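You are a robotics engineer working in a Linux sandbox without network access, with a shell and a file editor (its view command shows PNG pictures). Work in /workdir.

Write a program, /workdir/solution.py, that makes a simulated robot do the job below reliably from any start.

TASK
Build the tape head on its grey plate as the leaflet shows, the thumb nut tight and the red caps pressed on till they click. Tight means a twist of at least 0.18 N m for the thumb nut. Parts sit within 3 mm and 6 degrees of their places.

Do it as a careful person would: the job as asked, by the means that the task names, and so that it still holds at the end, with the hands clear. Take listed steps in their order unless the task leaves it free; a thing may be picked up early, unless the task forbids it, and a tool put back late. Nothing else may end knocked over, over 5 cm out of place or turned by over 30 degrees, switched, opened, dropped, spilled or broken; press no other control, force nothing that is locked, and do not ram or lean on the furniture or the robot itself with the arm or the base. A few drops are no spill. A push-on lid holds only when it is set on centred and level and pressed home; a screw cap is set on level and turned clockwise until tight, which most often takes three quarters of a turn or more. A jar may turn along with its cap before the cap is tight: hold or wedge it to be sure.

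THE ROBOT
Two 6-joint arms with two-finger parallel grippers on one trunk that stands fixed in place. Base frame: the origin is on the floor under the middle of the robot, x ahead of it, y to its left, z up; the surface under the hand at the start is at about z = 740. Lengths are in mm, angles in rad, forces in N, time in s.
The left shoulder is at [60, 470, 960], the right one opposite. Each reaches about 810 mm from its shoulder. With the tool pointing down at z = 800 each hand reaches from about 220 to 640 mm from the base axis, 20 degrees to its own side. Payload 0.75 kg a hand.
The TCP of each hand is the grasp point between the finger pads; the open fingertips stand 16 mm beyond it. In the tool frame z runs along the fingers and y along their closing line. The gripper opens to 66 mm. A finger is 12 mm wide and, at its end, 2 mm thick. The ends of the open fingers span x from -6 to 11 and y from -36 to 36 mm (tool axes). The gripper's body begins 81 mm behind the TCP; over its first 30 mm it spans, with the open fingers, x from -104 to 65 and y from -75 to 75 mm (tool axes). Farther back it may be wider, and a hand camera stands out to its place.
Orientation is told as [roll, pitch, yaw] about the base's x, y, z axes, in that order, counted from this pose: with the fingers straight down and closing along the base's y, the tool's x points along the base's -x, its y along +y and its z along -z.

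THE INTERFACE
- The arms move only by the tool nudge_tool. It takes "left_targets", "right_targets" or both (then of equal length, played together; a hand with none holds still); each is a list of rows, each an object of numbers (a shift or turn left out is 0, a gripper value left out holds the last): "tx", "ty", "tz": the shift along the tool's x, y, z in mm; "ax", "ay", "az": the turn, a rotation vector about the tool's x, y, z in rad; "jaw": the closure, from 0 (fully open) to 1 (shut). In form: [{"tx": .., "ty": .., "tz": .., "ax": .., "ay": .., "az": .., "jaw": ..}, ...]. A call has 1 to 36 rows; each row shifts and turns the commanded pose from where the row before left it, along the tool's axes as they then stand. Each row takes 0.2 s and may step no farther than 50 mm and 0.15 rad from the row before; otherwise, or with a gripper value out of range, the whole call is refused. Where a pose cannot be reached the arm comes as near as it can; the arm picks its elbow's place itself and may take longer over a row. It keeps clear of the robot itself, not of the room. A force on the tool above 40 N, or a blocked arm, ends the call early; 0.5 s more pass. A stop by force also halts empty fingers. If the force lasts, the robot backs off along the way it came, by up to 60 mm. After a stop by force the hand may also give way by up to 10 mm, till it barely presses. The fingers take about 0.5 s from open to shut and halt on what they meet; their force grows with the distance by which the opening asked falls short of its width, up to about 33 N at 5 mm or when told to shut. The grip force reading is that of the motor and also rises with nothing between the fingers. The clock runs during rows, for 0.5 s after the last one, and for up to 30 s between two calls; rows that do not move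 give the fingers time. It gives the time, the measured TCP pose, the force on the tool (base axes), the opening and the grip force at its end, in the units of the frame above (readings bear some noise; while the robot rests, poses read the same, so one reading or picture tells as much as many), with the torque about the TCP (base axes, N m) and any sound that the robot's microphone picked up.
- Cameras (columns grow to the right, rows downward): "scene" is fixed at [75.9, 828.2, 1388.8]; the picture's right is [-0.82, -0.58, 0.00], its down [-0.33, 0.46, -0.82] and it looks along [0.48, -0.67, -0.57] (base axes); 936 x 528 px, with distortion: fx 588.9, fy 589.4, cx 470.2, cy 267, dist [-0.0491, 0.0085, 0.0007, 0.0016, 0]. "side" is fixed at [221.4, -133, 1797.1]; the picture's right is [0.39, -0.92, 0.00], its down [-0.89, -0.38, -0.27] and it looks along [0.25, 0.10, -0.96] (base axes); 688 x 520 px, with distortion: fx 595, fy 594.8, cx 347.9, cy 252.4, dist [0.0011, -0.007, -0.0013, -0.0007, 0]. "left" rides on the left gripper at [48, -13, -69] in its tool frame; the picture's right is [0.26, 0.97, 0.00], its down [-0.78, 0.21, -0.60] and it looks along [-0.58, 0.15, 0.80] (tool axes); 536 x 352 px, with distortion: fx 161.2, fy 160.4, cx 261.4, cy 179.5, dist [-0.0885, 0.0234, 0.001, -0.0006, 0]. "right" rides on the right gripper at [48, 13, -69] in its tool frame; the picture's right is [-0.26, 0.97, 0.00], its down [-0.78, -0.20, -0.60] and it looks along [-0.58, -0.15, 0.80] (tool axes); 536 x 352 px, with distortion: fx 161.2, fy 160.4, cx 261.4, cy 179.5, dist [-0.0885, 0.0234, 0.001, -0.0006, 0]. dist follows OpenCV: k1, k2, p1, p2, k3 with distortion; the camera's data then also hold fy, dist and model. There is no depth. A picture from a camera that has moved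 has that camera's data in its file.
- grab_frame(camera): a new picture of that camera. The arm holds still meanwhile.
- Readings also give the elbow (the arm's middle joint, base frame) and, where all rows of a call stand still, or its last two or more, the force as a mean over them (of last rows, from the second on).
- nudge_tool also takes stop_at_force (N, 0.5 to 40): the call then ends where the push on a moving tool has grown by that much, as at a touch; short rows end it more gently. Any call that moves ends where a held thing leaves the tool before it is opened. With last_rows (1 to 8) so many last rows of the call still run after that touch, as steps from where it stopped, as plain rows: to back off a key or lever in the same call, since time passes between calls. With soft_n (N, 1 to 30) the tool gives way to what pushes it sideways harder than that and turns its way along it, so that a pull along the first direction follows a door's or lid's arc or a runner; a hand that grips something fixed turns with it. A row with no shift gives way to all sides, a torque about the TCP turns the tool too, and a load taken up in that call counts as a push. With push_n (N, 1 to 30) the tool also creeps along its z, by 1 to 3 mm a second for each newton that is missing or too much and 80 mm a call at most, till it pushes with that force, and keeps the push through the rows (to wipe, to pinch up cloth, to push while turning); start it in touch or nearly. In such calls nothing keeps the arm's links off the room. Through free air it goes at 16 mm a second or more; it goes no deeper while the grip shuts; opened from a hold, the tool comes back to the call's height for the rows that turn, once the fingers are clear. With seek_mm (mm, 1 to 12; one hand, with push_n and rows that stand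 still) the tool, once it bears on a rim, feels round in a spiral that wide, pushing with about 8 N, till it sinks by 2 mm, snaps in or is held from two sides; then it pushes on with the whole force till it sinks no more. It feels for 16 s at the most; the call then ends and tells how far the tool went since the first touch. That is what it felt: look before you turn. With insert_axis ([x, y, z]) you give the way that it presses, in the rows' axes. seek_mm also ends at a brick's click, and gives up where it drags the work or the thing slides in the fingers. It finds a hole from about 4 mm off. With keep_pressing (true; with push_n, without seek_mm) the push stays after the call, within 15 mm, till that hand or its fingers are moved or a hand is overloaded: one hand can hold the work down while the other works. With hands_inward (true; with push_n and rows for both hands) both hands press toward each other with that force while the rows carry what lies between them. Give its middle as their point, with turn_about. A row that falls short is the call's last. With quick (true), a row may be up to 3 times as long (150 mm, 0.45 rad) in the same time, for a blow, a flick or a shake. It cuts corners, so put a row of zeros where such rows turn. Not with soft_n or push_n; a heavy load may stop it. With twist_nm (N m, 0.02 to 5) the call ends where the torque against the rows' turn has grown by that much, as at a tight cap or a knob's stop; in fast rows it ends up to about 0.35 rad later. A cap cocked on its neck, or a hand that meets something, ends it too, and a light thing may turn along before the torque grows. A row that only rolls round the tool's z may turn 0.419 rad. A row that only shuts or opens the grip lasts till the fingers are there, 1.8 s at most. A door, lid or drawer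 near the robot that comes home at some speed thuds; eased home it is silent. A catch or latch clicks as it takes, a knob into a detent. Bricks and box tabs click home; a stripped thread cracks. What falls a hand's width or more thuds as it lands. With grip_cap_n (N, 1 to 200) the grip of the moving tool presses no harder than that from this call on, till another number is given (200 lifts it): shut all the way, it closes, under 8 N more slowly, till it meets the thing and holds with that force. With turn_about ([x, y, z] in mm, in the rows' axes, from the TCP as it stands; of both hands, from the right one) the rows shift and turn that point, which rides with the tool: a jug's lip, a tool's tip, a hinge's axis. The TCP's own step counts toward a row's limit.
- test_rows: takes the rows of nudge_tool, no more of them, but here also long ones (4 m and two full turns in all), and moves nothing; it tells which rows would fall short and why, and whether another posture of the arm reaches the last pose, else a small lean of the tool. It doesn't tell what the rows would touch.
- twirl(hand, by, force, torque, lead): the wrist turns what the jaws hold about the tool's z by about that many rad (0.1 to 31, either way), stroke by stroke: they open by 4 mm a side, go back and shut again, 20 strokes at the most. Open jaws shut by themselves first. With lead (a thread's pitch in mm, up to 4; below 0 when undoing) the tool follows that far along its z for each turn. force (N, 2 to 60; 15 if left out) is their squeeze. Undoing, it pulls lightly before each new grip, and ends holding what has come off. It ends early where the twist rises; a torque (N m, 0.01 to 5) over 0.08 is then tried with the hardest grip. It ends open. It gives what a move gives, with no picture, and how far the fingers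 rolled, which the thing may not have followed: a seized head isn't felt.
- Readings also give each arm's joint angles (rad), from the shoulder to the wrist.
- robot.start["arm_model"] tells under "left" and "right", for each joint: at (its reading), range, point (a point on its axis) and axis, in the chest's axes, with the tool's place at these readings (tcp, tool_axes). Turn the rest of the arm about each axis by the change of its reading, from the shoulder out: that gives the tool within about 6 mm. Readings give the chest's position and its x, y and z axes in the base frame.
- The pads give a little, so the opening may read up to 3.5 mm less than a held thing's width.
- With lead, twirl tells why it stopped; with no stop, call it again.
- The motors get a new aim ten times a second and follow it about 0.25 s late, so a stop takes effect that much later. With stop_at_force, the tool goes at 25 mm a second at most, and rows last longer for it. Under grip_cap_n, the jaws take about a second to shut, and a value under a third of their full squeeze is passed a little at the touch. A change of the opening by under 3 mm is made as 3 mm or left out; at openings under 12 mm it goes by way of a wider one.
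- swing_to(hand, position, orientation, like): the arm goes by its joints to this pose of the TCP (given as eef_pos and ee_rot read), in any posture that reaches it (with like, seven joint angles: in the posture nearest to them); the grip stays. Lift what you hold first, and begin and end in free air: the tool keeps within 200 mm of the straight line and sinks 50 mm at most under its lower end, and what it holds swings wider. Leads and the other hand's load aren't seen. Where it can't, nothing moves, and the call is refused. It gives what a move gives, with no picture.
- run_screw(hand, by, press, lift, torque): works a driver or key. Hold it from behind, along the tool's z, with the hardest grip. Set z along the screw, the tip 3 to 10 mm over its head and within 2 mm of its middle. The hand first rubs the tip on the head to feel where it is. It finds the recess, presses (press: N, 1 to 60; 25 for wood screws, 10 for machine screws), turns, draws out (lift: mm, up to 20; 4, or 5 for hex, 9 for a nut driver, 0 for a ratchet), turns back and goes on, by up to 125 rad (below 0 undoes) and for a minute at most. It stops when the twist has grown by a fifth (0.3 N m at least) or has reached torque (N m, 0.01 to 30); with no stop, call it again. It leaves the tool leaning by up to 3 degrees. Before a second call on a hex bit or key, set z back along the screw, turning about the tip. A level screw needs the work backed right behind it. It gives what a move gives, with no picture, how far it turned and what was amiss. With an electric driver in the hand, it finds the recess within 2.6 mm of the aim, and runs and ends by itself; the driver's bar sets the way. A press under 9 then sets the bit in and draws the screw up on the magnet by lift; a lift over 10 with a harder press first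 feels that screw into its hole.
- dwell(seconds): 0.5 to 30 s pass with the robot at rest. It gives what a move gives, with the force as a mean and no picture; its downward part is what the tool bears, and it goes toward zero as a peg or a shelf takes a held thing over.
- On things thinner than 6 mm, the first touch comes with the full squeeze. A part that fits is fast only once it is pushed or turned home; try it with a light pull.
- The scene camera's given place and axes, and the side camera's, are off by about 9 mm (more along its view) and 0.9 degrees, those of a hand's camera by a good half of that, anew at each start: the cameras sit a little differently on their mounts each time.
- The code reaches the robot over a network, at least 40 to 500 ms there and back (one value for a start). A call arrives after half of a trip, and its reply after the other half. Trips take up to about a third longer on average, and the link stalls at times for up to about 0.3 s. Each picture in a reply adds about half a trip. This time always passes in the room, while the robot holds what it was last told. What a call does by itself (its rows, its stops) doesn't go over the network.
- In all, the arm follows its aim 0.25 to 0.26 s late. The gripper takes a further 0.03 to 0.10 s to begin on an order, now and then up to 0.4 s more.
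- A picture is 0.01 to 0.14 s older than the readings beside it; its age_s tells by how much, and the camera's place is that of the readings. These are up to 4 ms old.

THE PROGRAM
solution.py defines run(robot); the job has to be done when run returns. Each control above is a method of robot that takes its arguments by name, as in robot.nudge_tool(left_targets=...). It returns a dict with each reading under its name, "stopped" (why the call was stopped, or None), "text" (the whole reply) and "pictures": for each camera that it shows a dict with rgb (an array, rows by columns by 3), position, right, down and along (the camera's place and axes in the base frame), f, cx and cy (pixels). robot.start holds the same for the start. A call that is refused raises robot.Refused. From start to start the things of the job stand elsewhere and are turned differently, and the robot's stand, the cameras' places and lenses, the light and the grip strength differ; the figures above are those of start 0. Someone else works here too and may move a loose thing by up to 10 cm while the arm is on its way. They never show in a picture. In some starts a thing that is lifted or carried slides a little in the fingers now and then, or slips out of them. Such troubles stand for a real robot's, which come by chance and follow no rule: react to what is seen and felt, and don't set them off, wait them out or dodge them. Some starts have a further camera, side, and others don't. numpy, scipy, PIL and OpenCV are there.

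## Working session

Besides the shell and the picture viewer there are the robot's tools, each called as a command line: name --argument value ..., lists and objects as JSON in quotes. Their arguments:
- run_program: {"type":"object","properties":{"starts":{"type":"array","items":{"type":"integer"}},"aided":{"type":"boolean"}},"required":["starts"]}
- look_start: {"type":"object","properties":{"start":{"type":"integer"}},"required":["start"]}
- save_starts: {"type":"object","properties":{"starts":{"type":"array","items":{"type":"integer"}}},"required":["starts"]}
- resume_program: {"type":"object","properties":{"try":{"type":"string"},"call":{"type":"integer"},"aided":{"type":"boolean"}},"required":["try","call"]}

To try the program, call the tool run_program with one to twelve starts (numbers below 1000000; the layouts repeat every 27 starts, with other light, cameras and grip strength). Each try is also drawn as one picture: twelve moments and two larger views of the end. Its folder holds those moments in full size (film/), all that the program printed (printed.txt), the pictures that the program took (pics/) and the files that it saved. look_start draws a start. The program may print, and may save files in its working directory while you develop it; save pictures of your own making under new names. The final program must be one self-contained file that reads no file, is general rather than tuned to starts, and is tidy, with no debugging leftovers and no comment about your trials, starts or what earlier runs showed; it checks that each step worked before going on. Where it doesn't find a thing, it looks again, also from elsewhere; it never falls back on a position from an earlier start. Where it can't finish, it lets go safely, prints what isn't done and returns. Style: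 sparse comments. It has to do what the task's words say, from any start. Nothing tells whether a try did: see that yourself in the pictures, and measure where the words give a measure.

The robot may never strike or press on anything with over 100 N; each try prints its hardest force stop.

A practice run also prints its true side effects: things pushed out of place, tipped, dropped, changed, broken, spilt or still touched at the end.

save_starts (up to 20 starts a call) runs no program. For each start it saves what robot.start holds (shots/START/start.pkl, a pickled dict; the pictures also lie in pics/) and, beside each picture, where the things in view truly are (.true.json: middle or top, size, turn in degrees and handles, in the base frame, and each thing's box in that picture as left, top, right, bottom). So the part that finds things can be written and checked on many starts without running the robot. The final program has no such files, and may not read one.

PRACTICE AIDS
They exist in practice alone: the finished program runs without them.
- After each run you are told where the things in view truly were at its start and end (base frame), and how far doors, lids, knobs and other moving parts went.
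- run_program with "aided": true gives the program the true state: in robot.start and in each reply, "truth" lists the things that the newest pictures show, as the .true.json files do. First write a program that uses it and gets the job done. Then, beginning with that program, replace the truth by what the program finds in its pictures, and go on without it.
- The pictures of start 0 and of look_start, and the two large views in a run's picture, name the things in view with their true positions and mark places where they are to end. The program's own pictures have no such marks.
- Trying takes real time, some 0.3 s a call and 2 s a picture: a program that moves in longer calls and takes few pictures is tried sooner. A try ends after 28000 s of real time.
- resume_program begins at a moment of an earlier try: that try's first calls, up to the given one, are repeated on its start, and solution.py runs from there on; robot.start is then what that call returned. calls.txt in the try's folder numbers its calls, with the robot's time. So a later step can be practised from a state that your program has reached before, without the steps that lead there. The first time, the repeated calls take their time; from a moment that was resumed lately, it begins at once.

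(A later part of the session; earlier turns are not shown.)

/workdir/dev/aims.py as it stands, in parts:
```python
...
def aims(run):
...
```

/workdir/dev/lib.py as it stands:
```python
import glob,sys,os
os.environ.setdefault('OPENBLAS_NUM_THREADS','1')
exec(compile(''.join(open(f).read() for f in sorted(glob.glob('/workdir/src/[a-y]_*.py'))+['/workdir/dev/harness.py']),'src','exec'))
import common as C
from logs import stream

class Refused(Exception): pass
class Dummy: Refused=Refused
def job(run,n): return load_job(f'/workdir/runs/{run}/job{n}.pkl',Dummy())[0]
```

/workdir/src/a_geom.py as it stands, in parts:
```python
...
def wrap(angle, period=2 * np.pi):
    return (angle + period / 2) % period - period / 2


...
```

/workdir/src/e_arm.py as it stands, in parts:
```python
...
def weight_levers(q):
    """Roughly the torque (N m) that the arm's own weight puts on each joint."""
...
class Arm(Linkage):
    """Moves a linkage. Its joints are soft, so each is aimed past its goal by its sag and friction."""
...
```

```bash
cd /workdir/dev; cat > t31.py <<'E'
from aims import *
for run in sys.argv[1:]:
    print('==',run); last={}
    for i,h,k,r,qa,qm,A,T in aims(run):
        d=wrap(qa-qm+Arm.SAG*weight_levers(qm))*1000
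        p=last.get(h,d); last[h]=d
        extra=[l for l in r['text'].split('\n') if l and not l.startswith(('left_','right_','time_s','chest')) and 'joints allow' not in l and 'snap' not in l]
        if np.abs(d-p)[3:].max()>35 or extra: print(i,h[0],len(k.get(h+'_targets',[])),d.round(0),qm.round(2),{a:b for a,b in k.items() if 'targets' not in a},[e[:150] for e in extra])
E
python3 t31.py 017_start67 017_start38 017_start30 017_start28 017_start73 017_start78 017_start64 017_start61 017_start31 | cut -c1-290
```

```text
== 017_start67
363 l 23 [ 0. 17.  7.  0.  0.  0.] [-0.67  0.97  0.92 -0.    1.24  1.36] {'twist_nm': 0.18} ['stopped in row 19 (left hand): the torque grew by the amount asked; the commanded pose is now the measured one']
373 l 1 [-1. 26. 11.  4.  4. 62.] [-0.67  0.96  0.93 -0.    1.23  0.83] {} []
379 l 1 [-2. 27. 11.  1.  3. 72.] [-0.67  0.96  0.93  0.    1.23  1.12] {} ["left hand out of reach, approached as far as the arm can: row 1 (row 1: the arm can't take that pose from this posture; short by 0.0 mm and 0.052 rad)"]
381 l 17 [  6.  -3.  48. -58.  -7. 120.] [-0.99  0.85  1.24  0.06  0.7  -0.13] {} []
395 l 14 [  2.  10.  24. -32.   9.  87.] [-0.86  0.91  0.95  0.03  0.96 -0.19] {} []
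418 l 23 [105.  72. -59.  10.  37. 166.] [-0.42 -0.31  2.19 -0.05  1.23 -0.42] {} []
532 l 25 [ 11.   9.  24. -30.  11. 106.] [-0.91  0.79  1.39  0.    0.78 -0.02] {} []
562 l 10 [ -7. -47. 150. -48. -64.  85.] [-1.03  1.27  0.51  0.04  0.9  -0.03] {} []
576 l 14 [ -1.  -6.  17. -45.   4. 103.] [-0.79  0.93  1.    0.19  0.78 -0.47] {} []
599 l 22 [102.  68. -56.  12.  37. 166.] [-0.42 -0.29  2.18 -0.06  1.23 -0.41] {} []
801 l 22 [  5.  10.  26. -10.  10.  85.] [-0.9   0.8   1.07 -0.03  1.26 -0.7 ] {} []
803 l 20 [ 96.  67. -55.  12.  30. 163.] [-0.4  -0.28  2.17 -0.04  1.22 -0.4 ] {} []
812 l 15 [ 28.  72. -88.  20.  48.  95.] [-0.3   0.23  1.89 -0.03  1.01 -0.29] {} []
818 l 21 [ 92.  66. -53.  17.  26. 162.] [-0.4  -0.26  2.14 -0.02  1.26 -0.41] {} []
826 l 16 [   6.   88. -118.   31.   59.   65.] [-0.09  0.36  1.79 -0.02  1.   -0.09] {} []
830 l 25 [ -2. -13.  71. -10. -18.  71.] [-1.02  1.04  0.75  0.03  1.37 -0.83] {} []
832 l 25 [ 95.  69. -59.  15.  26. 163.] [-0.42 -0.25  2.13 -0.01  1.27 -0.42] {} []
840 l 17 [ 36.  43. -54.  12.  47. 106.] [-0.55  0.35  1.85  0.    0.94 -0.56] {} []
842 l 12 [ 19.  63. -86. -41.  38. 138.] [-0.3   0.54  1.75  0.25  0.54 -0.51] {} []
846 l 13 [ 1.  9. 35. -9.  0. 78.] [-0.88  0.83  0.99 -0.01  1.3  -0.69] {} []
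848 l 21 [ 84.  66. -54.  14.  23. 158.] [-0.4  -0.23  2.1  -0.02  1.26 -0.39] {} []
856 l 14 [ 27.  73. -87.  14.  42.  95.] [-0.3   0.27  1.81 -0.01  1.04 -0.29] {} []
860 l 14 [ 3. 28. -7.  0. 20. 80.] [-0.74  0.81  1.12 -0.    1.21 -0.55] {} []
862 l 22 [ 82.  66. -59.  15.  31. 147.] [-0.4  -0.21  2.09 -0.01  1.27 -0.4 ] {} []
870 l 16 [   6.   87. -121.   26.   62.   70.] [-0.09  0.39  1.73 -0.01  1.   -0.09] {} []
874 l 24 [ -4. -25. 100.  -9. -36.  72.] [-1.02  1.08  0.66  0.02  1.4  -0.83] {} []
876 l 26 [ 81.  70. -60.  12.  23. 149.] [-0.41 -0.21  2.07 -0.01  1.28 -0.41] {} []
884 l 16 [ 37.  47. -54.   9.  42. 108.] [-0.55  0.37  1.8   0.    0.95 -0.56] {} []
886 l 11 [ 15.  62. -86. -35.  43. 130.] [-0.3   0.56  1.72  0.24  0.53 -0.5 ] {} []
890 l 13 [  7.   4.  40. -15.  -1.  86.] [-0.89  0.83  0.96 -0.    1.3  -0.7 ] {} []
892 l 21 [ 86.  65. -54.  10.  23. 155.] [-0.4  -0.23  2.08 -0.02  1.26 -0.39] {} []
900 l 14 [ 26.  76. -89.  13.  43.  92.] [-0.3   0.27  1.8  -0.02  1.04 -0.28] {} []
904 l 14 [ 8. 23.  2. -4. 17. 81.] [-0.75  0.82  1.1  -0.    1.21 -0.55] {} []
906 l 22 [ 86.  62. -54.  17.  28. 158.] [-0.4  -0.21  2.07 -0.02  1.27 -0.41] {} []
914 l 16 [   5.   88. -124.   27.   61.   66.] [-0.09  0.39  1.73 -0.02  1.   -0.09] {} []
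918 l 24 [ -5. -25. 101. -11. -35.  73.] [-1.02  1.08  0.65  0.03  1.4  -0.83] {} []
920 l 26 [ 80.  65. -60.  14.  29. 152.] [-0.41 -0.21  2.07 -0.01  1.27 -0.41] {} []
928 l 16 [ 38.  49. -48.   2.  38. 111.] [-0.55  0.37  1.79  0.01  0.96 -0.57] {} []
930 l 10 [ 22.  62. -82. -48.  35. 143.] [-0.31  0.56  1.71  0.25  0.54 -0.52] {} []
934 l 13 [ 2.  4. 39. -9.  1. 77.] [-0.89  0.83  0.96 -0.01  1.3  -0.69] {} []
936 l 21 [ 86.  70. -56.  15.  22. 158.] [-0.39 -0.23  2.08 -0.02  1.26 -0.39] {} []
944 l 14 [ 25.  78. -88.  17.  46.  95.] [-0.29  0.26  1.8  -0.01  1.04 -0.29] {} []
948 l 14 [ 5. 27. -2.  0. 17. 81.] [-0.75  0.81  1.1   0.    1.21 -0.55] {} []
950 l 22 [ 80.  65. -54.  15.  26. 146.] [-0.4  -0.21  2.07 -0.01  1.27 -0.39] {} []
958 l 16 [   4.   91. -121.   26.   61.   64.] [-0.09  0.39  1.73 -0.02  1.   -0.09] {} []
962 l 24 [ -3. -25. 106. -12. -37.  73.] [-1.02  1.08  0.65  0.02  1.4  -0.83] {} []
964 l 27 [ 83.  66. -54.  15.  22. 152.] [-0.41 -0.2   2.06 -0.02  1.28 -0.41] {} []
972 l 16 [ 32.  47. -47.   9.  37.  98.] [-0.55  0.37  1.79 -0.    0.95 -0.55] {} []
974 l 10 [ 20.  67. -88. -46.  37. 141.] [-0.3   0.56  1.72  0.25  0.53 -0.51] {} []
978 l 13 [  2.  14.  23. -11.   7.  82.] [-0.89  0.83  0.98 -0.01  1.29 -0.69] {} []
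980 l 21 [ 88.  64. -57.   9.  29. 160.] [-0.4  -0.22  2.08 -0.02  1.25 -0.39] {} []
988 l 14 [ 24.  80. -91.  15.  40.  88.] [-0.29  0.27  1.8  -0.01  1.04 -0.28] {} []
992 l 14 [ 7. 30.  1. -5. 11. 85.] [-0.75  0.81  1.1   0.    1.21 -0.56] {} []
994 l 21 [ 81.  71. -60.  15.  30. 148.] [-0.4  -0.22  2.08 -0.02  1.27 -0.4 ] {} []
1002 l 16 [   3.   94. -125.   27.   59.   65.] [-0.09  0.39  1.73 -0.02  1.   -0.09] {} []
1006 l 24 [  0. -25. 103. -12. -36.  76.] [-1.03  1.09  0.65  0.03  1.4  -0.83] {} []
1008 l 27 [ 81.  69. -55.  13.  20. 150.] [-0.41 -0.2   2.06 -0.01  1.28 -0.41] {} []
1016 l 15 [ 32.  47. -47.  11.  33. 100.] [-0.54  0.37  1.79  0.    0.96 -0.55] {} []
1018 l 10 [ 20.  66. -87. -43.  37. 137.] [-0.3   0.56  1.71  0.25  0.53 -0.51] {} []
1022 l 13 [ 4. 12. 29. -7.  4. 81.] [-0.89  0.83  0.97 -0.01  1.29 -0.69] {} []
1024 l 21 [ 85.  74. -55.  10.  16. 155.] [-0.4  -0.23  2.08 -0.01  1.26 -0.39] {} []
1032 l 14 [ 27.  76. -87.  13.  44.  95.] [-0.3   0.27  1.8  -0.    1.03 -0.29] {} []
1036 l 14 [ 8. 28. -4. -4. 17. 83.] [-0.75  0.81  1.11  0.    1.2  -0.56] {} []
1038 l 22 [ 84.  70. -55.  13.  23. 151.] [-0.4  -0.21  2.07 -0.02  1.27 -0.4 ] {} []
1046 l 16 [   7.   87. -120.   26.   59.   74.] [-0.09  0.4   1.72 -0.02  0.99 -0.1 ] {} []
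1050 l 24 [ -1. -30. 114. -10. -43.  77.] [-1.02  1.09  0.64  0.02  1.4  -0.84] {} []
1052 l 27 [ 79.  59. -50.  14.  22. 155.] [-0.4  -0.19  2.06 -0.02  1.27 -0.42] {} []
1060 l 15 [ 35.  44. -40.   6.  29. 109.] [-0.55  0.37  1.78  0.01  0.96 -0.56] {} []
1062 l 10 [ 19.  63. -82. -46.  38. 140.] [-0.3   0.56  1.71  0.25  0.53 -0.51] {} []
1066 l 13 [  6.  10.  29. -12.   0.  83.] [-0.89  0.83  0.97 -0.01  1.3  -0.69] {} []
1068 l 20 [ 86.  69. -53.  13.  19. 158.] [-0.4  -0.23  2.08 -0.02  1.26 -0.39] {} []
1076 l 14 [ 28.  78. -84.  14.  40.  94.] [-0.3   0.27  1.79 -0.01  1.04 -0.29] {} []
1080 l 14 [ 7. 27. -6. -4. 19. 82.] [-0.75  0.81  1.11  0.    1.2  -0.55] {} []
1082 l 22 [ 84.  60. -53.  14.  25. 152.] [-0.4  -0.21  2.07 -0.02  1.27 -0.4 ] {} []
1090 l 16 [   9.   93. -124.   22.   57.   75.] [-0.09  0.38  1.73 -0.02  1.   -0.1 ] {} []
1094 l 24 [ -3. -22.  93. -10. -32.  72.] [-1.02  1.08  0.66  0.01  1.39 -0.83] {} []
1096 l 26 [ 92.  67. -56.  10.  24. 165.] [-0.42 -0.21  2.07 -0.02  1.27 -0.43] {} []
1104 l 16 [ 37.  45. -45.   6.  35. 110.] [-0.55  0.37  1.79 -0.    0.95 -0.56] {} []
1106 l 11 [ 16.  68. -87. -50.  38. 136.] [-0.3   0.56  1.72  0.25  0.53 -0.51] {} []
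1110 l 13 [  4.   8.  33. -14.  -0.  80.] [-0.89  0.84  0.97 -0.01  1.3  -0.69] {} []
1112 l 21 [ 88.  63. -53.   9.  22. 163.] [-0.4  -0.22  2.08 -0.02  1.26 -0.4 ] {} []
1120 l 14 [ 29.  75. -87.   8.  46.  99.] [-0.3   0.27  1.8  -0.01  1.03 -0.29] {} []
1126 l 22 [ 82.  70. -56.  13.  25. 147.] [-0.39 -0.21  2.08 -0.02  1.27 -0.39] {} []
1134 l 16 [   6.   92. -122.   26.   56.   66.] [-0.09  0.39  1.73 -0.02  1.   -0.08] {} []
1138 l 24 [ -2. -25. 104. -11. -35.  76.] [-1.02  1.09  0.65  0.03  1.39 -0.83] {} []
1140 l 26 [ 87.  71. -55.  13.  19. 161.] [-0.41 -0.21  2.06 -0.01  1.28 -0.42] {} []
1148 l 16 [ 33.  47. -47.   9.  36.  99.] [-0.55  0.37  1.79  0.    0.95 -0.55] {} []
1150 l 10 [ 18.  67. -87. -46.  37. 136.] [-0.3   0.56  1.72  0.25  0.53 -0.51] {} []
1154 l 13 [  3.  14.  21. -10.   8.  81.] [-0.89  0.83  0.98 -0.01  1.28 -0.69] {} []
1156 l 21 [ 84.  75. -56.  11.  15. 156.] [-0.4  -0.23  2.08 -0.02  1.26 -0.39] {} []
1164 l 15 [ 25.  81. -86.  10.  39.  92.] [-0.3   0.27  1.8  -0.    1.03 -0.28] {} []
1168 l 14 [ 3. 29. -8.  0. 22. 75.] [-0.75  0.81  1.11 -0.01  1.19 -0.54] {} []
1170 l 22 [ 86.  64. -47.  10.  18. 160.] [-0.4  -0.21  2.07 -0.01  1.27 -0.41] {} []
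1178 l 16 [   4.   94. -124.   23.   57.   65.] [-0.09  0.39  1.73 -0.02  0.99 -0.08] {} []
1182 l 24 [ -2. -28. 110. -10. -44.  73.] [-1.02  1.09  0.65  0.02  1.4  -0.83] {} []
1184 l 26 [ 79.  65. -51.  14.  18. 151.] [-0.41 -0.2   2.06 -0.02  1.27 -0.41] {} []
1192 l 16 [ 36.  52. -50.   9.  35. 102.] [-0.55  0.37  1.79  0.    0.95 -0.56] {} []
1194 l 10 [ 16.  69. -95. -51.  44. 141.] [-0.3   0.56  1.73  0.25  0.52 -0.51] {} []
1198 l 13 [  5.  11.  26. -11.   2.  80.] [-0.89  0.83  0.97 -0.01  1.3  -0.69] {} []
1200 l 21 [ 85.  69. -56.   8.  19. 154.] [-0.4  -0.23  2.08 -0.01  1.26 -0.39] {} []
1208 l 14 [ 22.  83. -90.  13.  42.  86.] [-0.29  0.26  1.8  -0.01  1.04 -0.28] {} []
1212 l 14 [  5.  34. -11.  -5.  19.  82.] [-0.75  0.81  1.11  0.    1.2  -0.55] {} []
1214 l 22 [ 81.  68. -56.   9.  25. 152.] [-0.4  -0.21  2.07 -0.01  1.27 -0.4 ] {} []
1222 l 16 [   3.   90. -120.   23.   57.   59.] [-0.09  0.39  1.72 -0.02  1.   -0.08] {} []
1226 l 24 [ -1. -25.  99. -12. -37.  71.] [-1.03  1.09  0.65  0.03  1.4  -0.83] {} []
1228 l 26 [ 78.  69. -59.  11.  23. 147.] [-0.4  -0.21  2.06 -0.01  1.27 -0.41] {} []
1236 l 16 [ 33.  46. -44.   7.  33. 107.] [-0.55  0.37  1.78  0.01  0.95 -0.56] {} []
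1238 l 10 [ 14.  71. -90. -45.  35. 133.] [-0.3   0.56  1.72  0.25  0.53 -0.51] {} []
1242 l 13 [ 5.  8. 29. -9.  2. 78.] [-0.89  0.84  0.97 -0.01  1.29 -0.69] {} []
1244 l 21 [ 91.  70. -57.   6.  21. 165.] [-0.41 -0.23  2.08 -0.01  1.26 -0.4 ] {} []
1252 l 14 [ 23.  79. -84.  10.  46.  89.] [-0.3   0.27  1.79 -0.01  1.03 -0.28] {} []
1256 l 14 [ 4. 33. -6. -5. 13. 80.] [-0.75  0.81  1.11  0.    1.21 -0.55] {} []
1258 l 22 [ 77.  69. -56.  10.  22. 147.] [-0.39 -0.21  2.07 -0.01  1.27 -0.39] {} []
1266 l 16 [   4.   95. -121.   24.   54.   63.] [-0.09  0.39  1.73 -0.03  1.   -0.08] {} []
1270 l 24 [ -2. -25.  99. -12. -35.  75.] [-1.02  1.09  0.66  0.01  1.39 -0.83] {} []
1272 l 26 [ 70.  61. -50.  14.  20. 137.] [-0.4  -0.2   2.06 -0.03  1.27 -0.4 ] {} []
1282 l 10 [ 14.  69. -85. -47.  33. 133.] [-0.3   0.56  1.72  0.24  0.53 -0.51] {} []
1286 l 13 [  8.   9.  38. -14.  -7.  82.] [-0.89  0.84  0.96 -0.01  1.3  -0.69] {} []
1288 l 21 [ 91.  69. -52.   5.  17. 162.] [-0.4  -0.23  2.08 -0.02  1.26 -0.39] {} []
1296 l 14 [ 21.  80. -87.  13.  36.  92.] [-0.29  0.27  1.8  -0.01  1.04 -0.28] {} []
1298 l 11 [   5.   89. -119.  -22.   54.  103.] [-0.1   0.53  1.65  0.1   0.6  -0.17] {} []
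1300 l 14 [ 6. 32. -7. -9. 17. 79.] [-0.75  0.81  1.11  0.01  1.2  -0.54] {} []
1302 l 22 [ 87.  65. -51.  10.  21. 158.] [-0.4  -0.21  2.07 -0.02  1.27 -0.4 ] {} []
1310 l 16 [   5.   90. -117.   23.   55.   63.] [-0.09  0.39  1.72 -0.02  1.   -0.08] {} []
1314 l 24 [ -1. -26. 104. -13. -39.  75.] [-1.03  1.09  0.65  0.03  1.39 -0.83] {} []
1316 l 26 [ 84.  63. -51.   7.  22. 155.] [-0.41 -0.2   2.06 -0.01  1.27 -0.41] {} []
1324 l 15 [ 37.  52. -45.  -3.  31. 113.] [-0.55  0.37  1.79  0.01  0.95 -0.56] {} []
1326 l 10 [ 19.  69. -86. -49.  36. 137.] [-0.31  0.56  1.72  0.24  0.53 -0.5 ] {} []
1328 l 19 [ 74.  66. -54.  10.  29. 150.] [-0.39 -0.22  2.08 -0.03  1.27 -0.38] {} []
== 017_start38
64 l 25 [ 0. 17.  7.  0.  0.  0.] [-0.64  0.99  1.01  0.07  0.89 -0.02] {} ['stops so far: 1, the hardest at 40 N', 'stopped in row 14 (left hand): the force on the tool passed its limit at 40 N (the readings are from after the stop); the commanded pose is now the me']
65 l 12 [  0.  -1. -13.  -1.  11.   2.] [-0.63  0.87  0.94  0.07  1.06 -0.02] {} ['stops so far: 1, the hardest at 40 N']
67 l 17 [-1. 25. -9.  9. 14. -3.] [-0.4   0.9   1.27  0.07  0.66 -0.03] {} ['stops so far: 1, the hardest at 40 N']
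69 l 7 [-1. 23.  1.  4. 11.  1.] [-0.41  0.94  1.28  0.08  0.65 -0.04] {} ['stops so far: 1, the hardest at 40 N']
70 l 3 [  3.  25. -10.   4.   9.   0.] [-0.41  0.95  1.27  0.07  0.65 -0.03] {} ['stops so far: 1, the hardest at 40 N']
71 l 3 [ 4. 22. -4. 12.  6. -6.] [-0.41  0.96  1.27  0.07  0.65 -0.03] {} ['stops so far: 1, the hardest at 40 N']
72 l 2 [ 4. -5.  5.  6.  8. -4.] [-0.41  0.96  1.27  0.08  0.64 -0.03] {} ['stops so far: 1, the hardest at 40 N']
73 l 1 [ 2. -5.  6.  9.  5. -4.] [-0.41  0.96  1.27  0.08  0.64 -0.03] {} ['stops so far: 1, the hardest at 40 N']
74 l 7 [ 1. -2. -7.  7. 19. -5.] [-0.41  0.87  1.26  0.07  0.73 -0.02] {} ['stops so far: 1, the hardest at 40 N']
76 l 4 [-2. 27. -3. 11.  8. -8.] [-0.41  0.87  1.26  0.07  0.73 -0.03] {} ['stops so far: 1, the hardest at 40 N']
77 l 1 [-2. 27. -3. 11.  8. -8.] [-0.41  0.87  1.26  0.07  0.73 -0.03] {} ['stops so far: 1, the hardest at 40 N']
79 l 8 [-4. 26.  4.  9.  7. -7.] [-0.41  0.93  1.27  0.08  0.68 -0.03] {} ['stops so far: 1, the hardest at 40 N']
80 l 4 [-1. 25.  4. 10.  2. -8.] [-0.41  0.95  1.27  0.07  0.65 -0.03] {} ['stops so far: 1, the hardest at 40 N']
82 l 3 [ 2. 25. -4. 13.  5. -5.] [-0.41  0.96  1.27  0.08  0.64 -0.04] {} ['stops so far: 1, the hardest at 40 N']
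83 l 2 [ 3. 24. -5. 10.  5.  1.] [-0.41  0.97  1.27  0.08  0.64 -0.04] {} ['stops so far: 1, the hardest at 40 N']
84 l 2 [ 4.  5. -4.  2. 13.  8.] [-0.41  0.97  1.27  0.09  0.63 -0.04] {} ['stops so far: 1, the hardest at 40 N']
85 l 2 [ 5.  5. -4.  7. 24. -1.] [-0.41  0.97  1.27  0.08  0.63 -0.03] {} ['stops so far: 1, the hardest at 40 N']
86 l 2 [ 3.  8. -6.  8. 11. -4.] [-0.41  0.97  1.27  0.08  0.65 -0.03] {} ['stops so far: 1, the hardest at 40 N']
87 l 1 [ 3.  9. -6.  9. 10.  1.] [-0.41  0.97  1.27  0.08  0.65 -0.04] {} ['stops so far: 1, the hardest at 40 N']
88 l 5 [ 1. -4. -2. 14. 11. -8.] [-0.41  0.93  1.27  0.07  0.69 -0.03] {} ['stops so far: 1, the hardest at 40 N']
90 l 15 [  4.  36. -25.  -4.  21.   8.] [-0.64  0.87  0.99  0.08  1.01 -0.03] {} ['stops so far: 1, the hardest at 40 N']
92 l 4 [  2.  30. -16.  -0.  13.   1.] [-0.63  0.89  0.99  0.07  1.   -0.02] {} ['stops so far: 1, the hardest at 40 N']
93 l 3 [-2. 32. -4.  3. 14.  1.] [-0.63  0.9   1.    0.07  0.99 -0.03] {} ['stops so far: 1, the hardest at 40 N']
94 l 2 [ -1.  27. -11.  -4.   7.   9.] [-0.63  0.9   1.    0.08  0.99 -0.03] {} ['stops so far: 1, the hardest at 40 N']
96 l 2 [ 1. -2. -2.  1. 11.  2.] [-0.63  0.9   1.    0.07  0.98 -0.02] {} ['stops so far: 1, the hardest at 40 N']
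97 l 2 [  2.  26. -11.   4.  14.   2.] [-0.63  0.9   1.    0.08  0.99 -0.03] {} ['stops so far: 1, the hardest at 40 N']
98 l 2 [ 2. 28. -8. -4. 14.  4.] [-0.63  0.9   1.    0.07  0.98 -0.03] {} ['stops so far: 1, the hardest at 40 N']
99 l 2 [ 1. 25. -5. -7. 10.  5.] [-0.63  0.91  1.    0.07  0.99 -0.03] {} ['stops so far: 1, the hardest at 40 N']
100 l 2 [  2.  26.   1. -11.   5.   9.] [-0.63  0.9   1.    0.08  0.98 -0.03] {} ['stops so far: 1, the hardest at 40 N']
101 l 3 [ 2. 29. -4. -1. 11.  4.] [-0.63  0.91  1.01  0.07  0.97 -0.02] {} ['stops so far: 1, the hardest at 40 N']
102 l 3 [ 1. 33. -7.  3. 16. -1.] [-0.63  0.91  1.02  0.07  0.95 -0.02] {} ['stops so far: 1, the hardest at 40 N']
< truncated lines 163-310 >
...he hardest at 40 N']
274 l 8 [  3.  32.  -1. -14.  14.   5.] [-1.02  1.24  0.6   0.08  1.02 -0.03] {} ['stops so far: 1, the hardest at 40 N']
275 l 5 [  3.  25.  11. -15.   4.   8.] [-1.02  1.27  0.6   0.07  1.   -0.03] {} ['stops so far: 1, the hardest at 40 N']
277 l 3 [  2.  22.  15. -17.  -1.   9.] [-1.02  1.27  0.61  0.07  0.99 -0.03] {} ['stops so far: 1, the hardest at 40 N']
278 l 2 [  1.  14.  14. -14.   0.   4.] [-1.02  1.27  0.61  0.07  0.98 -0.02] {} ['stops so far: 1, the hardest at 40 N']
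279 l 1 [  1.  17.   4. -14.  11.   3.] [-1.02  1.27  0.62  0.07  0.97 -0.02] {} ['stops so far: 1, the hardest at 40 N']
280 l 5 [  2. -11.   3. -12.   5.   5.] [-1.02  1.25  0.6   0.07  1.02 -0.02] {} ['stops so far: 1, the hardest at 40 N']
282 l 16 [-0. -0. -8. -1. 19.  4.] [-0.63  0.89  0.96  0.07  1.05 -0.04] {} ['stops so far: 1, the hardest at 40 N']
284 l 4 [ -4.  31. -14.   7.  15.   1.] [-0.63  0.89  0.96  0.07  1.02 -0.02] {} ['stops so far: 1, the hardest at 40 N']
285 l 5 [ -2.  34. -15.   2.  20.   0.] [-0.64  0.91  0.96  0.08  1.02 -0.03] {} ['stops so far: 1, the hardest at 40 N']
286 l 3 [ 1. 31. -6.  2. 14.  2.] [-0.64  0.91  0.97  0.07  1.01 -0.03] {} ['stops so far: 1, the hardest at 40 N']
288 l 2 [  1.  23. -15.   1.  12.   5.] [-0.64  0.92  0.96  0.08  1.01 -0.03] {} ['stops so far: 1, the hardest at 40 N']
289 l 2 [ 1. 14. -8. -5. 10.  7.] [-0.64  0.92  0.96  0.08  1.01 -0.03] {} ['stops so far: 1, the hardest at 40 N']
290 l 2 [ 1. 10.  0. -7.  4.  8.] [-0.64  0.92  0.96  0.08  1.01 -0.03] {} ['stops so far: 1, the hardest at 40 N']
291 l 2 [ 1. 12.  3. -8.  4.  9.] [-0.64  0.92  0.96  0.08  1.01 -0.03] {} ['stops so far: 1, the hardest at 40 N']
292 l 3 [ 1. 31.  0.  3.  5. -1.] [-0.64  0.92  0.97  0.07  1.   -0.02] {} ['stops so far: 1, the hardest at 40 N']
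293 l 2 [ 1. 30. -8.  3.  7.  5.] [-0.64  0.92  0.97  0.08  0.99 -0.03] {} ['stops so far: 1, the hardest at 40 N']
294 l 3 [ 0. 35. -8.  5. 17.  4.] [-0.64  0.93  0.99  0.07  0.97 -0.03] {} ['stops so far: 1, the hardest at 40 N']
295 l 3 [  1.  27. -10.   4.  11.  -1.] [-0.64  0.94  0.98  0.08  0.97 -0.03] {} ['stops so far: 1, the hardest at 40 N']
296 l 3 [ 0. 36.  3.  5.  3. -2.] [-0.64  0.94  0.99  0.07  0.96 -0.03] {} ['stops so far: 1, the hardest at 40 N']
297 l 10 [ 1.  5. -1.  2.  5.  3.] [-0.64  0.94  0.99  0.07  0.96 -0.03] {} ['stops so far: 1, the hardest at 40 N']
298 l 2 [ -1.  36. -14.   1.   6.   1.] [-0.64  0.94  0.99  0.08  0.96 -0.03] {} ['stops so far: 1, the hardest at 40 N']
299 l 5 [ 1. 33.  1. -3.  2.  4.] [-0.64  0.95  0.99  0.08  0.94 -0.03] {} ['stops so far: 1, the hardest at 40 N']
300 l 4 [ 1. 44.  1. -3. -6.  5.] [-0.64  0.95  1.    0.08  0.93 -0.03] {} ['stops so far: 1, the hardest at 40 N']
301 l 10 [ 0.  6. -2.  3.  4.  6.] [-0.64  0.95  1.    0.07  0.94 -0.03] {} ['stops so far: 1, the hardest at 40 N']
302 l 4 [ -0.  43. -12.  -1.  -5.   6.] [-0.64  0.95  1.    0.08  0.93 -0.04] {} ['stops so far: 1, the hardest at 40 N']
303 l 15 [  1.  -1. -18.   0.  19.   3.] [-0.64  0.91  0.95  0.07  1.03 -0.02] {} ['stops so far: 1, the hardest at 40 N']
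304 l 2 [-0. 27. -2.  4. 14. -1.] [-0.64  0.91  0.96  0.08  1.01 -0.03] {} ['stops so far: 1, the hardest at 40 N']
305 l 2 [-0.  3. -3.  2. 21. -2.] [-0.64  0.92  0.96  0.08  1.02 -0.03] {} ['stops so far: 1, the hardest at 40 N']
307 l 6 [-1. -3. -0.  4.  9. -4.] [-0.64  0.85  1.11  0.08  0.81 -0.03] {} ['stops so far: 1, the hardest at 40 N']
308 l 2 [-1.  2. -5.  5.  6. -5.] [-0.64  0.85  1.11  0.08  0.82 -0.03] {} ['stops so far: 1, the hardest at 40 N']
309 l 2 [-0.  6. -6.  5.  7.  0.] [-0.64  0.85  1.12  0.08  0.81 -0.03] {} ['stops so far: 1, the hardest at 40 N']
310 l 2 [ 0.  8. -4.  5. 14.  1.] [-0.64  0.85  1.12  0.08  0.8  -0.03] {} ['stops so far: 1, the hardest at 40 N']
311 l 2 [  0.  30. -10.  -4.  17.   7.] [-0.64  0.85  1.12  0.09  0.8  -0.04] {} ['stops so far: 1, the hardest at 40 N']
312 l 3 [ 0. 32. -1. -7.  8.  7.] [-0.64  0.85  1.12  0.09  0.8  -0.04] {} ['stops so far: 1, the hardest at 40 N']
313 l 10 [ 4. -1. -1. -2.  9.  8.] [-0.64  0.85  1.12  0.08  0.81 -0.04] {} ['stops so far: 1, the hardest at 40 N']
314 l 3 [ 4. 33. -3. -2.  9.  6.] [-0.64  0.85  1.12  0.08  0.8  -0.04] {} ['stops so far: 1, the hardest at 40 N']
315 l 6 [  3.   0. -20.  -6.  22.   9.] [-0.64  0.83  1.11  0.09  0.83 -0.04] {} ['stops so far: 1, the hardest at 40 N']
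316 l 4 [ 6. 26. -2. -7. 12. 12.] [-0.64  0.84  1.11  0.08  0.83 -0.04] {} ['stops so far: 1, the hardest at 40 N']
317 l 3 [ 5. 29. -4. -6. 10. 12.] [-0.64  0.84  1.11  0.08  0.82 -0.03] {} ['stops so far: 1, the hardest at 40 N']
319 l 2 [ 6. 27.  2. -9.  2. 16.] [-0.64  0.85  1.12  0.08  0.81 -0.04] {} ['stops so far: 1, the hardest at 40 N']
320 l 2 [ 3. -2.  1. -3.  7. 11.] [-0.63  0.85  1.12  0.07  0.8  -0.03] {} ['stops so far: 1, the hardest at 40 N']
321 l 2 [ -4.  -1. -12.   5.  19.  -1.] [-0.63  0.84  1.13  0.08  0.8  -0.03] {} ['stops so far: 1, the hardest at 40 N']
322 l 2 [-2. 16. -9. -1. 18.  7.] [-0.64  0.84  1.12  0.08  0.79 -0.04] {} ['stops so far: 1, the hardest at 40 N']
323 l 3 [ 4. 31. -6. -4. 19.  7.] [-0.64  0.85  1.13  0.08  0.8  -0.03] {} ['stops so far: 1, the hardest at 40 N']
324 l 3 [  4.  32. -18.   3.   9.   1.] [-0.64  0.85  1.13  0.08  0.79 -0.03] {} ['stops so far: 1, the hardest at 40 N']
325 l 4 [ 1. 31.  1.  4.  5. -0.] [-0.64  0.85  1.13  0.08  0.79 -0.03] {} ['stops so far: 1, the hardest at 40 N']
326 l 4 [-0. 29.  1.  6.  7. -1.] [-0.64  0.86  1.14  0.07  0.77 -0.03] {} ['stops so far: 1, the hardest at 40 N']
327 l 4 [-1. 29. -1.  5.  6.  0.] [-0.64  0.87  1.15  0.07  0.76 -0.03] {} ['stops so far: 1, the hardest at 40 N']
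328 l 4 [-0. 26.  1.  4.  4.  2.] [-0.64  0.89  1.15  0.08  0.75 -0.03] {} ['stops so far: 1, the hardest at 40 N']
329 l 4 [ 2. 29.  1. -0.  5.  8.] [-0.64  0.9   1.15  0.08  0.73 -0.03] {} ['stops so far: 1, the hardest at 40 N']
330 l 4 [ 5. 30.  2. -7.  3. 10.] [-0.64  0.91  1.16  0.08  0.71 -0.03] {} ['stops so far: 1, the hardest at 40 N']
331 l 3 [ 4. 32. -9. -5.  0. 15.] [-0.64  0.91  1.16  0.08  0.71 -0.04] {} ['stops so far: 1, the hardest at 40 N']
332 l 1 [-1. 29. -8.  5.  6. -3.] [-0.63  0.91  1.16  0.07  0.71 -0.02] {} ['stops so far: 1, the hardest at 40 N']
333 l 9 [  1.   3. -22.  -1.  19.   5.] [-0.63  0.82  1.1   0.07  0.85 -0.01] {} ['stops so far: 1, the hardest at 40 N']
335 l 21 [ -4.  12. -11.   9.  32.  -8.] [-0.36 -0.21  2.09  0.07  1.29 -0.35] {} ['stops so far: 1, the hardest at 40 N']
336 r 28 [ 3.  4. 10. -2. -7.  0.] [ 0.65  1.14  0.74 -0.09  0.99  0.42] {} ['stops so far: 1, the hardest at 40 N']
337 r 1 [  2.  -6.  30.  -5. -24.   3.] [ 0.65  1.15  0.71 -0.09  1.01  0.41] {} ['stops so far: 1, the hardest at 40 N']
339 r 8 [  3.   1.  27.  -2. -14.  -0.] [ 0.65  1.18  0.74 -0.1   0.95  0.43] {} ['stops so far: 1, the hardest at 40 N']
340 r 5 [  3.  -0.  29.   1. -15.  -4.] [ 0.65  1.2   0.75 -0.1   0.93  0.43] {} ['stops so far: 1, the hardest at 40 N']
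342 r 3 [  2.  -2.  31.   0. -20.   0.] [ 0.65  1.21  0.75 -0.1   0.92  0.43] {} ['stops so far: 1, the hardest at 40 N']
343 r 2 [  2.  -2.  30.  -2. -24.   1.] [ 0.65  1.22  0.75 -0.1   0.92  0.43] {} ['stops so far: 1, the hardest at 40 N']
344 r 2 [  2. -19.  27.  -5. -19.   2.] [ 0.65  1.21  0.76 -0.1   0.91  0.43] {} ['stops so far: 1, the hardest at 40 N']
345 r 1 [  2. -18.  25.  -3. -17.   1.] [ 0.65  1.21  0.76 -0.1   0.9   0.43] {} ['stops so far: 1, the hardest at 40 N']
346 r 5 [  1. -36.  23.  -1. -16.  -0.] [ 0.65  1.2   0.76 -0.09  0.95  0.42] {} ['stops so far: 1, the hardest at 40 N']
348 r 14 [ 5.  7. -2.  4. -2. -6.] [0.86 0.89 1.32 0.02 0.62 0.04] {} ['stops so far: 1, the hardest at 40 N']
350 r 5 [  4.   4.  10.   6. -13.  -6.] [0.87 0.93 1.29 0.02 0.62 0.04] {} ['stops so far: 1, the hardest at 40 N']
351 r 3 [  0.   5.  20.  -2. -14.   2.] [0.86 0.94 1.31 0.03 0.61 0.03] {} ['stops so far: 1, the hardest at 40 N']
352 r 2 [  3.   4.   9. -12. -15.  10.] [0.86 0.95 1.3  0.03 0.61 0.03] {} ['stops so far: 1, the hardest at 40 N']
353 r 2 [ 3.  6. 20. -0. -9.  1.] [0.87 0.95 1.3  0.02 0.6  0.04] {} ['stops so far: 1, the hardest at 40 N']
354 r 1 [14.  7. 17.  3. -6.  3.] [0.85 0.95 1.31 0.02 0.59 0.04] {} ['stops so far: 1, the hardest at 40 N']
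355 r 7 [  1. -26.   6.   0.  -6.  -5.] [0.85 0.86 1.3  0.02 0.69 0.04] {} ['stops so far: 1, the hardest at 40 N']
357 r 24 [  5. -18.  12.  -1.   2.   8.] [ 0.3  -0.24  2.11  0.03  1.28  0.35] {} ['stops so far: 1, the hardest at 40 N']
358 l 28 [  1.  31. -15.  -9.  16.   1.] [-1.    1.17  0.66  0.02  1.03  0.17] {} ['stops so far: 1, the hardest at 40 N']
359 l 1 [ -0.  28. -12.  -7.  16.  -1.] [-1.    1.18  0.66  0.02  1.03  0.17] {} ['stops so far: 1, the hardest at 40 N']
361 l 8 [  3.  31.  -1. -14.  11.   4.] [-0.99  1.22  0.67  0.01  0.99  0.16] {} ['stops so far: 1, the hardest at 40 N']
362 l 5 [  1.  26.   6. -10.   1.   4.] [-0.99  1.24  0.66  0.    0.97  0.18] {} ['stops so far: 1, the hardest at 40 N']
364 l 2 [-2. 25. 10. -5. -3. -1.] [-0.99  1.25  0.67  0.01  0.96  0.17] {} ['stops so far: 1, the hardest at 40 N']
365 l 2 [ -3.  25.   8. -13.   6.   5.] [-0.99  1.25  0.67  0.01  0.94  0.17] {} ['stops so far: 1, the hardest at 40 N']
366 l 2 [ -2.   5.   9. -10.  18.   4.] [-0.99  1.25  0.67  0.    0.95  0.18] {} ['stops so far: 1, the hardest at 40 N']
367 l 2 [ -1.   3. -12. -10.   9.   5.] [-0.99  1.25  0.67  0.01  0.94  0.17] {} ['stops so far: 1, the hardest at 40 N']
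368 l 2 [  1.   0.   9. -14.  12.   5.] [-0.99  1.25  0.67  0.01  0.96  0.17] {} ['stops so far: 1, the hardest at 40 N']
369 l 1 [  1.   7.  -4. -14.  19.   6.] [-0.99  1.25  0.69  0.01  0.95  0.17] {} ['stops so far: 1, the hardest at 40 N']
370 l 5 [  0. -12.  -2.  -8.  11.   2.] [-0.99  1.23  0.68  0.01  0.99  0.17] {} ['stops so far: 1, the hardest at 40 N']
372 l 19 [-1.  0. -4.  1. 20. -1.] [-0.65  0.88  0.98  0.12  1.02 -0.21] {} ['stops so far: 1, the hardest at 40 N']
374 l 5 [-5. 31. -4.  7. 15. -6.] [-0.65  0.88  0.99  0.13  1.   -0.22] {} ['stops so far: 1, the hardest at 40 N']
375 l 5 [-3. 30. -1.  2. 14. -1.] [-0.65  0.9   0.99  0.14  0.99 -0.23] {} ['stops so far: 1, the hardest at 40 N']
376 l 3 [ 1. 31. -5. -3. 15.  3.] [-0.65  0.9   1.    0.13  0.99 -0.23] {} ['stops so far: 1, the hardest at 40 N']
378 l 2 [ 0. 26. -3.  1.  9. -2.] [-0.65  0.9   1.    0.13  0.98 -0.23] {} ['stops so far: 1, the hardest at 40 N']
379 l 2 [ 1. 10.  0.  2.  5. -1.] [-0.65  0.9   1.    0.13  0.98 -0.23] {} ['stops so far: 1, the hardest at 40 N']
380 l 2 [ 1. 14.  1. -1.  9.  1.] [-0.65  0.9   1.    0.14  0.97 -0.23] {} ['stops so far: 1, the hardest at 40 N']
381 l 2 [ 0. 11. -1. -0. 17. -1.] [-0.65  0.9   1.01  0.13  0.98 -0.23] {} ['stops so far: 1, the hardest at 40 N']
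382 l 2 [ 1. 31. -6.  2. 14.  2.] [-0.65  0.91  1.01  0.14  0.96 -0.23] {} ['stops so far: 1, the hardest at 40 N']
383 l 3 [ 0. 32. -3.  3. 12.  2.] [-0.65  0.91  1.01  0.14  0.96 -0.23] {} ['stops so far: 1, the hardest at 40 N']
384 l 3 [ 0. 28.  2.  2.  6. -1.] [-0.65  0.92  1.01  0.13  0.95 -0.23] {} ['stops so far: 1, the hardest at 40 N']
385 l 3 [ 1. 32. -1.  2.  9. -1.] [-0.65  0.92  1.02  0.14  0.94 -0.23] {} ['stops so far: 1, the hardest at 40 N']
386 l 4 [-1. 33.  1.  5.  8. -2.] [-0.65  0.93  1.02  0.14  0.93 -0.23] {} ['stops so far: 1, the hardest at 40 N']
387 l 4 [-0. 37.  7.  2.  0.  3.] [-0.65  0.93  1.02  0.14  0.92 -0.24] {} ['stops so far: 1, the hardest at 40 N']
388 l 10 [ 1.  1.  4. -3.  5.  7.] [-0.65  0.93  1.02  0.14  0.93 -0.24] {} ['stops so far: 1, the hardest at 40 N']
389 l 3 [-2. 38.  1.  1.  6.  0.] [-0.65  0.93  1.03  0.14  0.92 -0.24] {} ['stops so far: 1, the hardest at 40 N']
390 l 1 [-1. 31. -2. -2. 11.  3.] [-0.65  0.94  1.03  0.14  0.91 -0.24] {} ['stops so far: 1, the hardest at 40 N']
391 l 7 [ -0.   5. -24.   1.  23.   4.] [-0.65  0.88  0.99  0.13  1.01 -0.23] {} ['stops so far: 1, the hardest at 40 N']
404 l 21 [-11.   9. -10.  10.  32. -15.] [-0.36 -0.21  2.1   0.07  1.28 -0.36] {} ['stops so far: 1, the hardest at 40 N']
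== 017_start30
399 l 23 [ 0. 16.  7.  0.  0.  0.] [-0.6   0.87  1.11  0.02  1.16 -2.11] {'twist_nm': 0.18} ['stopped in row 3 (left hand): the torque grew by the amount asked; the commanded pose is now the measured one']
414 l 1 [ 0. 16.  7.  0.  0.  0.] [-0.63  0.86  1.08  0.02  1.17 -1.82] {} ['stopped in row 1 (left hand): the held thing left the tool; the commanded pose is now the measured one']
428 l 23 [ 0. 16.  7.  0.  0.  0.] [-0.6   0.86  1.11  0.02  1.15 -2.1 ] {'twist_nm': 0.18} ['stopped in row 3 (left hand): the torque grew by the amount asked; the commanded pose is now the measured one']
430 l 1 [-0. 16.  7. -3. -0. 34.] [-0.6   0.86  1.11  0.03  1.15 -2.13] {} []
448 l 1 [-7. 14.  7. -0. -6. 32.] [-0.6   0.86  1.12  0.03  1.17 -1.54] {} []
== 017_start28
387 l 23 [ 0. 16.  7.  0.  0.  0.] [-0.74  0.83  1.17  0.04  1.11  1.38] {'twist_nm': 0.18} ['stopped in row 19 (left hand): the torque grew by the amount asked; the commanded pose is now the measured one']
403 l 1 [ 2. 19.  3. -1.  1. 38.] [-0.74  0.83  1.17  0.03  1.11  1.16] {} []
406 r 25 [  2.  18. -23. -29.   6.  33.] [ 0.32  0.98  1.21  1.05  0.34 -1.26] {} []
== 017_start73
326 l 23 [ 0. 16.  7.  0.  0.  0.] [-0.72  0.82  1.19 -0.03  1.11  1.45] {'twist_nm': 0.18} ['stopped in row 20 (left hand): the torque grew by the amount asked; the commanded pose is now the measured one']
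336 l 1 [ 1. 17. -3.  5. -2. 77.] [-0.72  0.82  1.18 -0.03  1.11  0.82] {} []
433 l 13 [ -6.  17.  12. -22.   8.  44.] [-0.82  0.99  0.85 -0.23  0.84  0.43] {} []
== 017_start78
353 l 23 [ 0. 15.  6.  0.  0.  0.] [-0.49  0.77  1.27 -0.01  1.08  1.37] {'twist_nm': 0.18} ['stopped in row 19 (left hand): the torque grew by the amount asked; the commanded pose is now the measured one']
367 l 1 [-4. 24.  9.  4.  3. 19.] [-0.49  0.78  1.26 -0.01  1.1   1.16] {} []
662 l 27 [44. 14.  0.  0.  7. 67.] [-0.37 -0.26  2.13 -0.03  1.25 -0.34] {} []
== 017_start64
325 l 23 [ 0. 16.  7.  0.  0.  0.] [-0.72  0.86  1.12  0.02  1.2   1.35] {'twist_nm': 0.18} ['stopped in row 19 (left hand): the torque grew by the amount asked; the commanded pose is now the measured one']
341 l 1 [-3. 23.  4.  2.  3. 29.] [-0.72  0.86  1.13  0.02  1.18  1.14] {} []
== 017_start61
319 l 23 [ 0. 16.  7.  0.  0.  0.] [-0.69  0.84  1.15 -0.08  1.18  1.24] {'twist_nm': 0.18} ['stopped in row 19 (left hand): the torque grew by the amount asked; the commanded pose is now the measured one']
337 l 1 [-1. 21.  8.  1. -1. 24.] [-0.69  0.84  1.15 -0.08  1.18  1.28] {} []
== 017_start31
350 l 23 [ 0. 16.  7.  0.  0.  0.] [-0.72  0.86  1.12  0.01  1.2   1.24] {'twist_nm': 0.18} ['stopped in row 19 (left hand): the torque grew by the amount asked; the commanded pose is now the measured one']
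370 l 1 [-1.  5. -4.  5.  7. 21.] [-0.72  0.84  1.13  0.01  1.19  1.39] {} []
```

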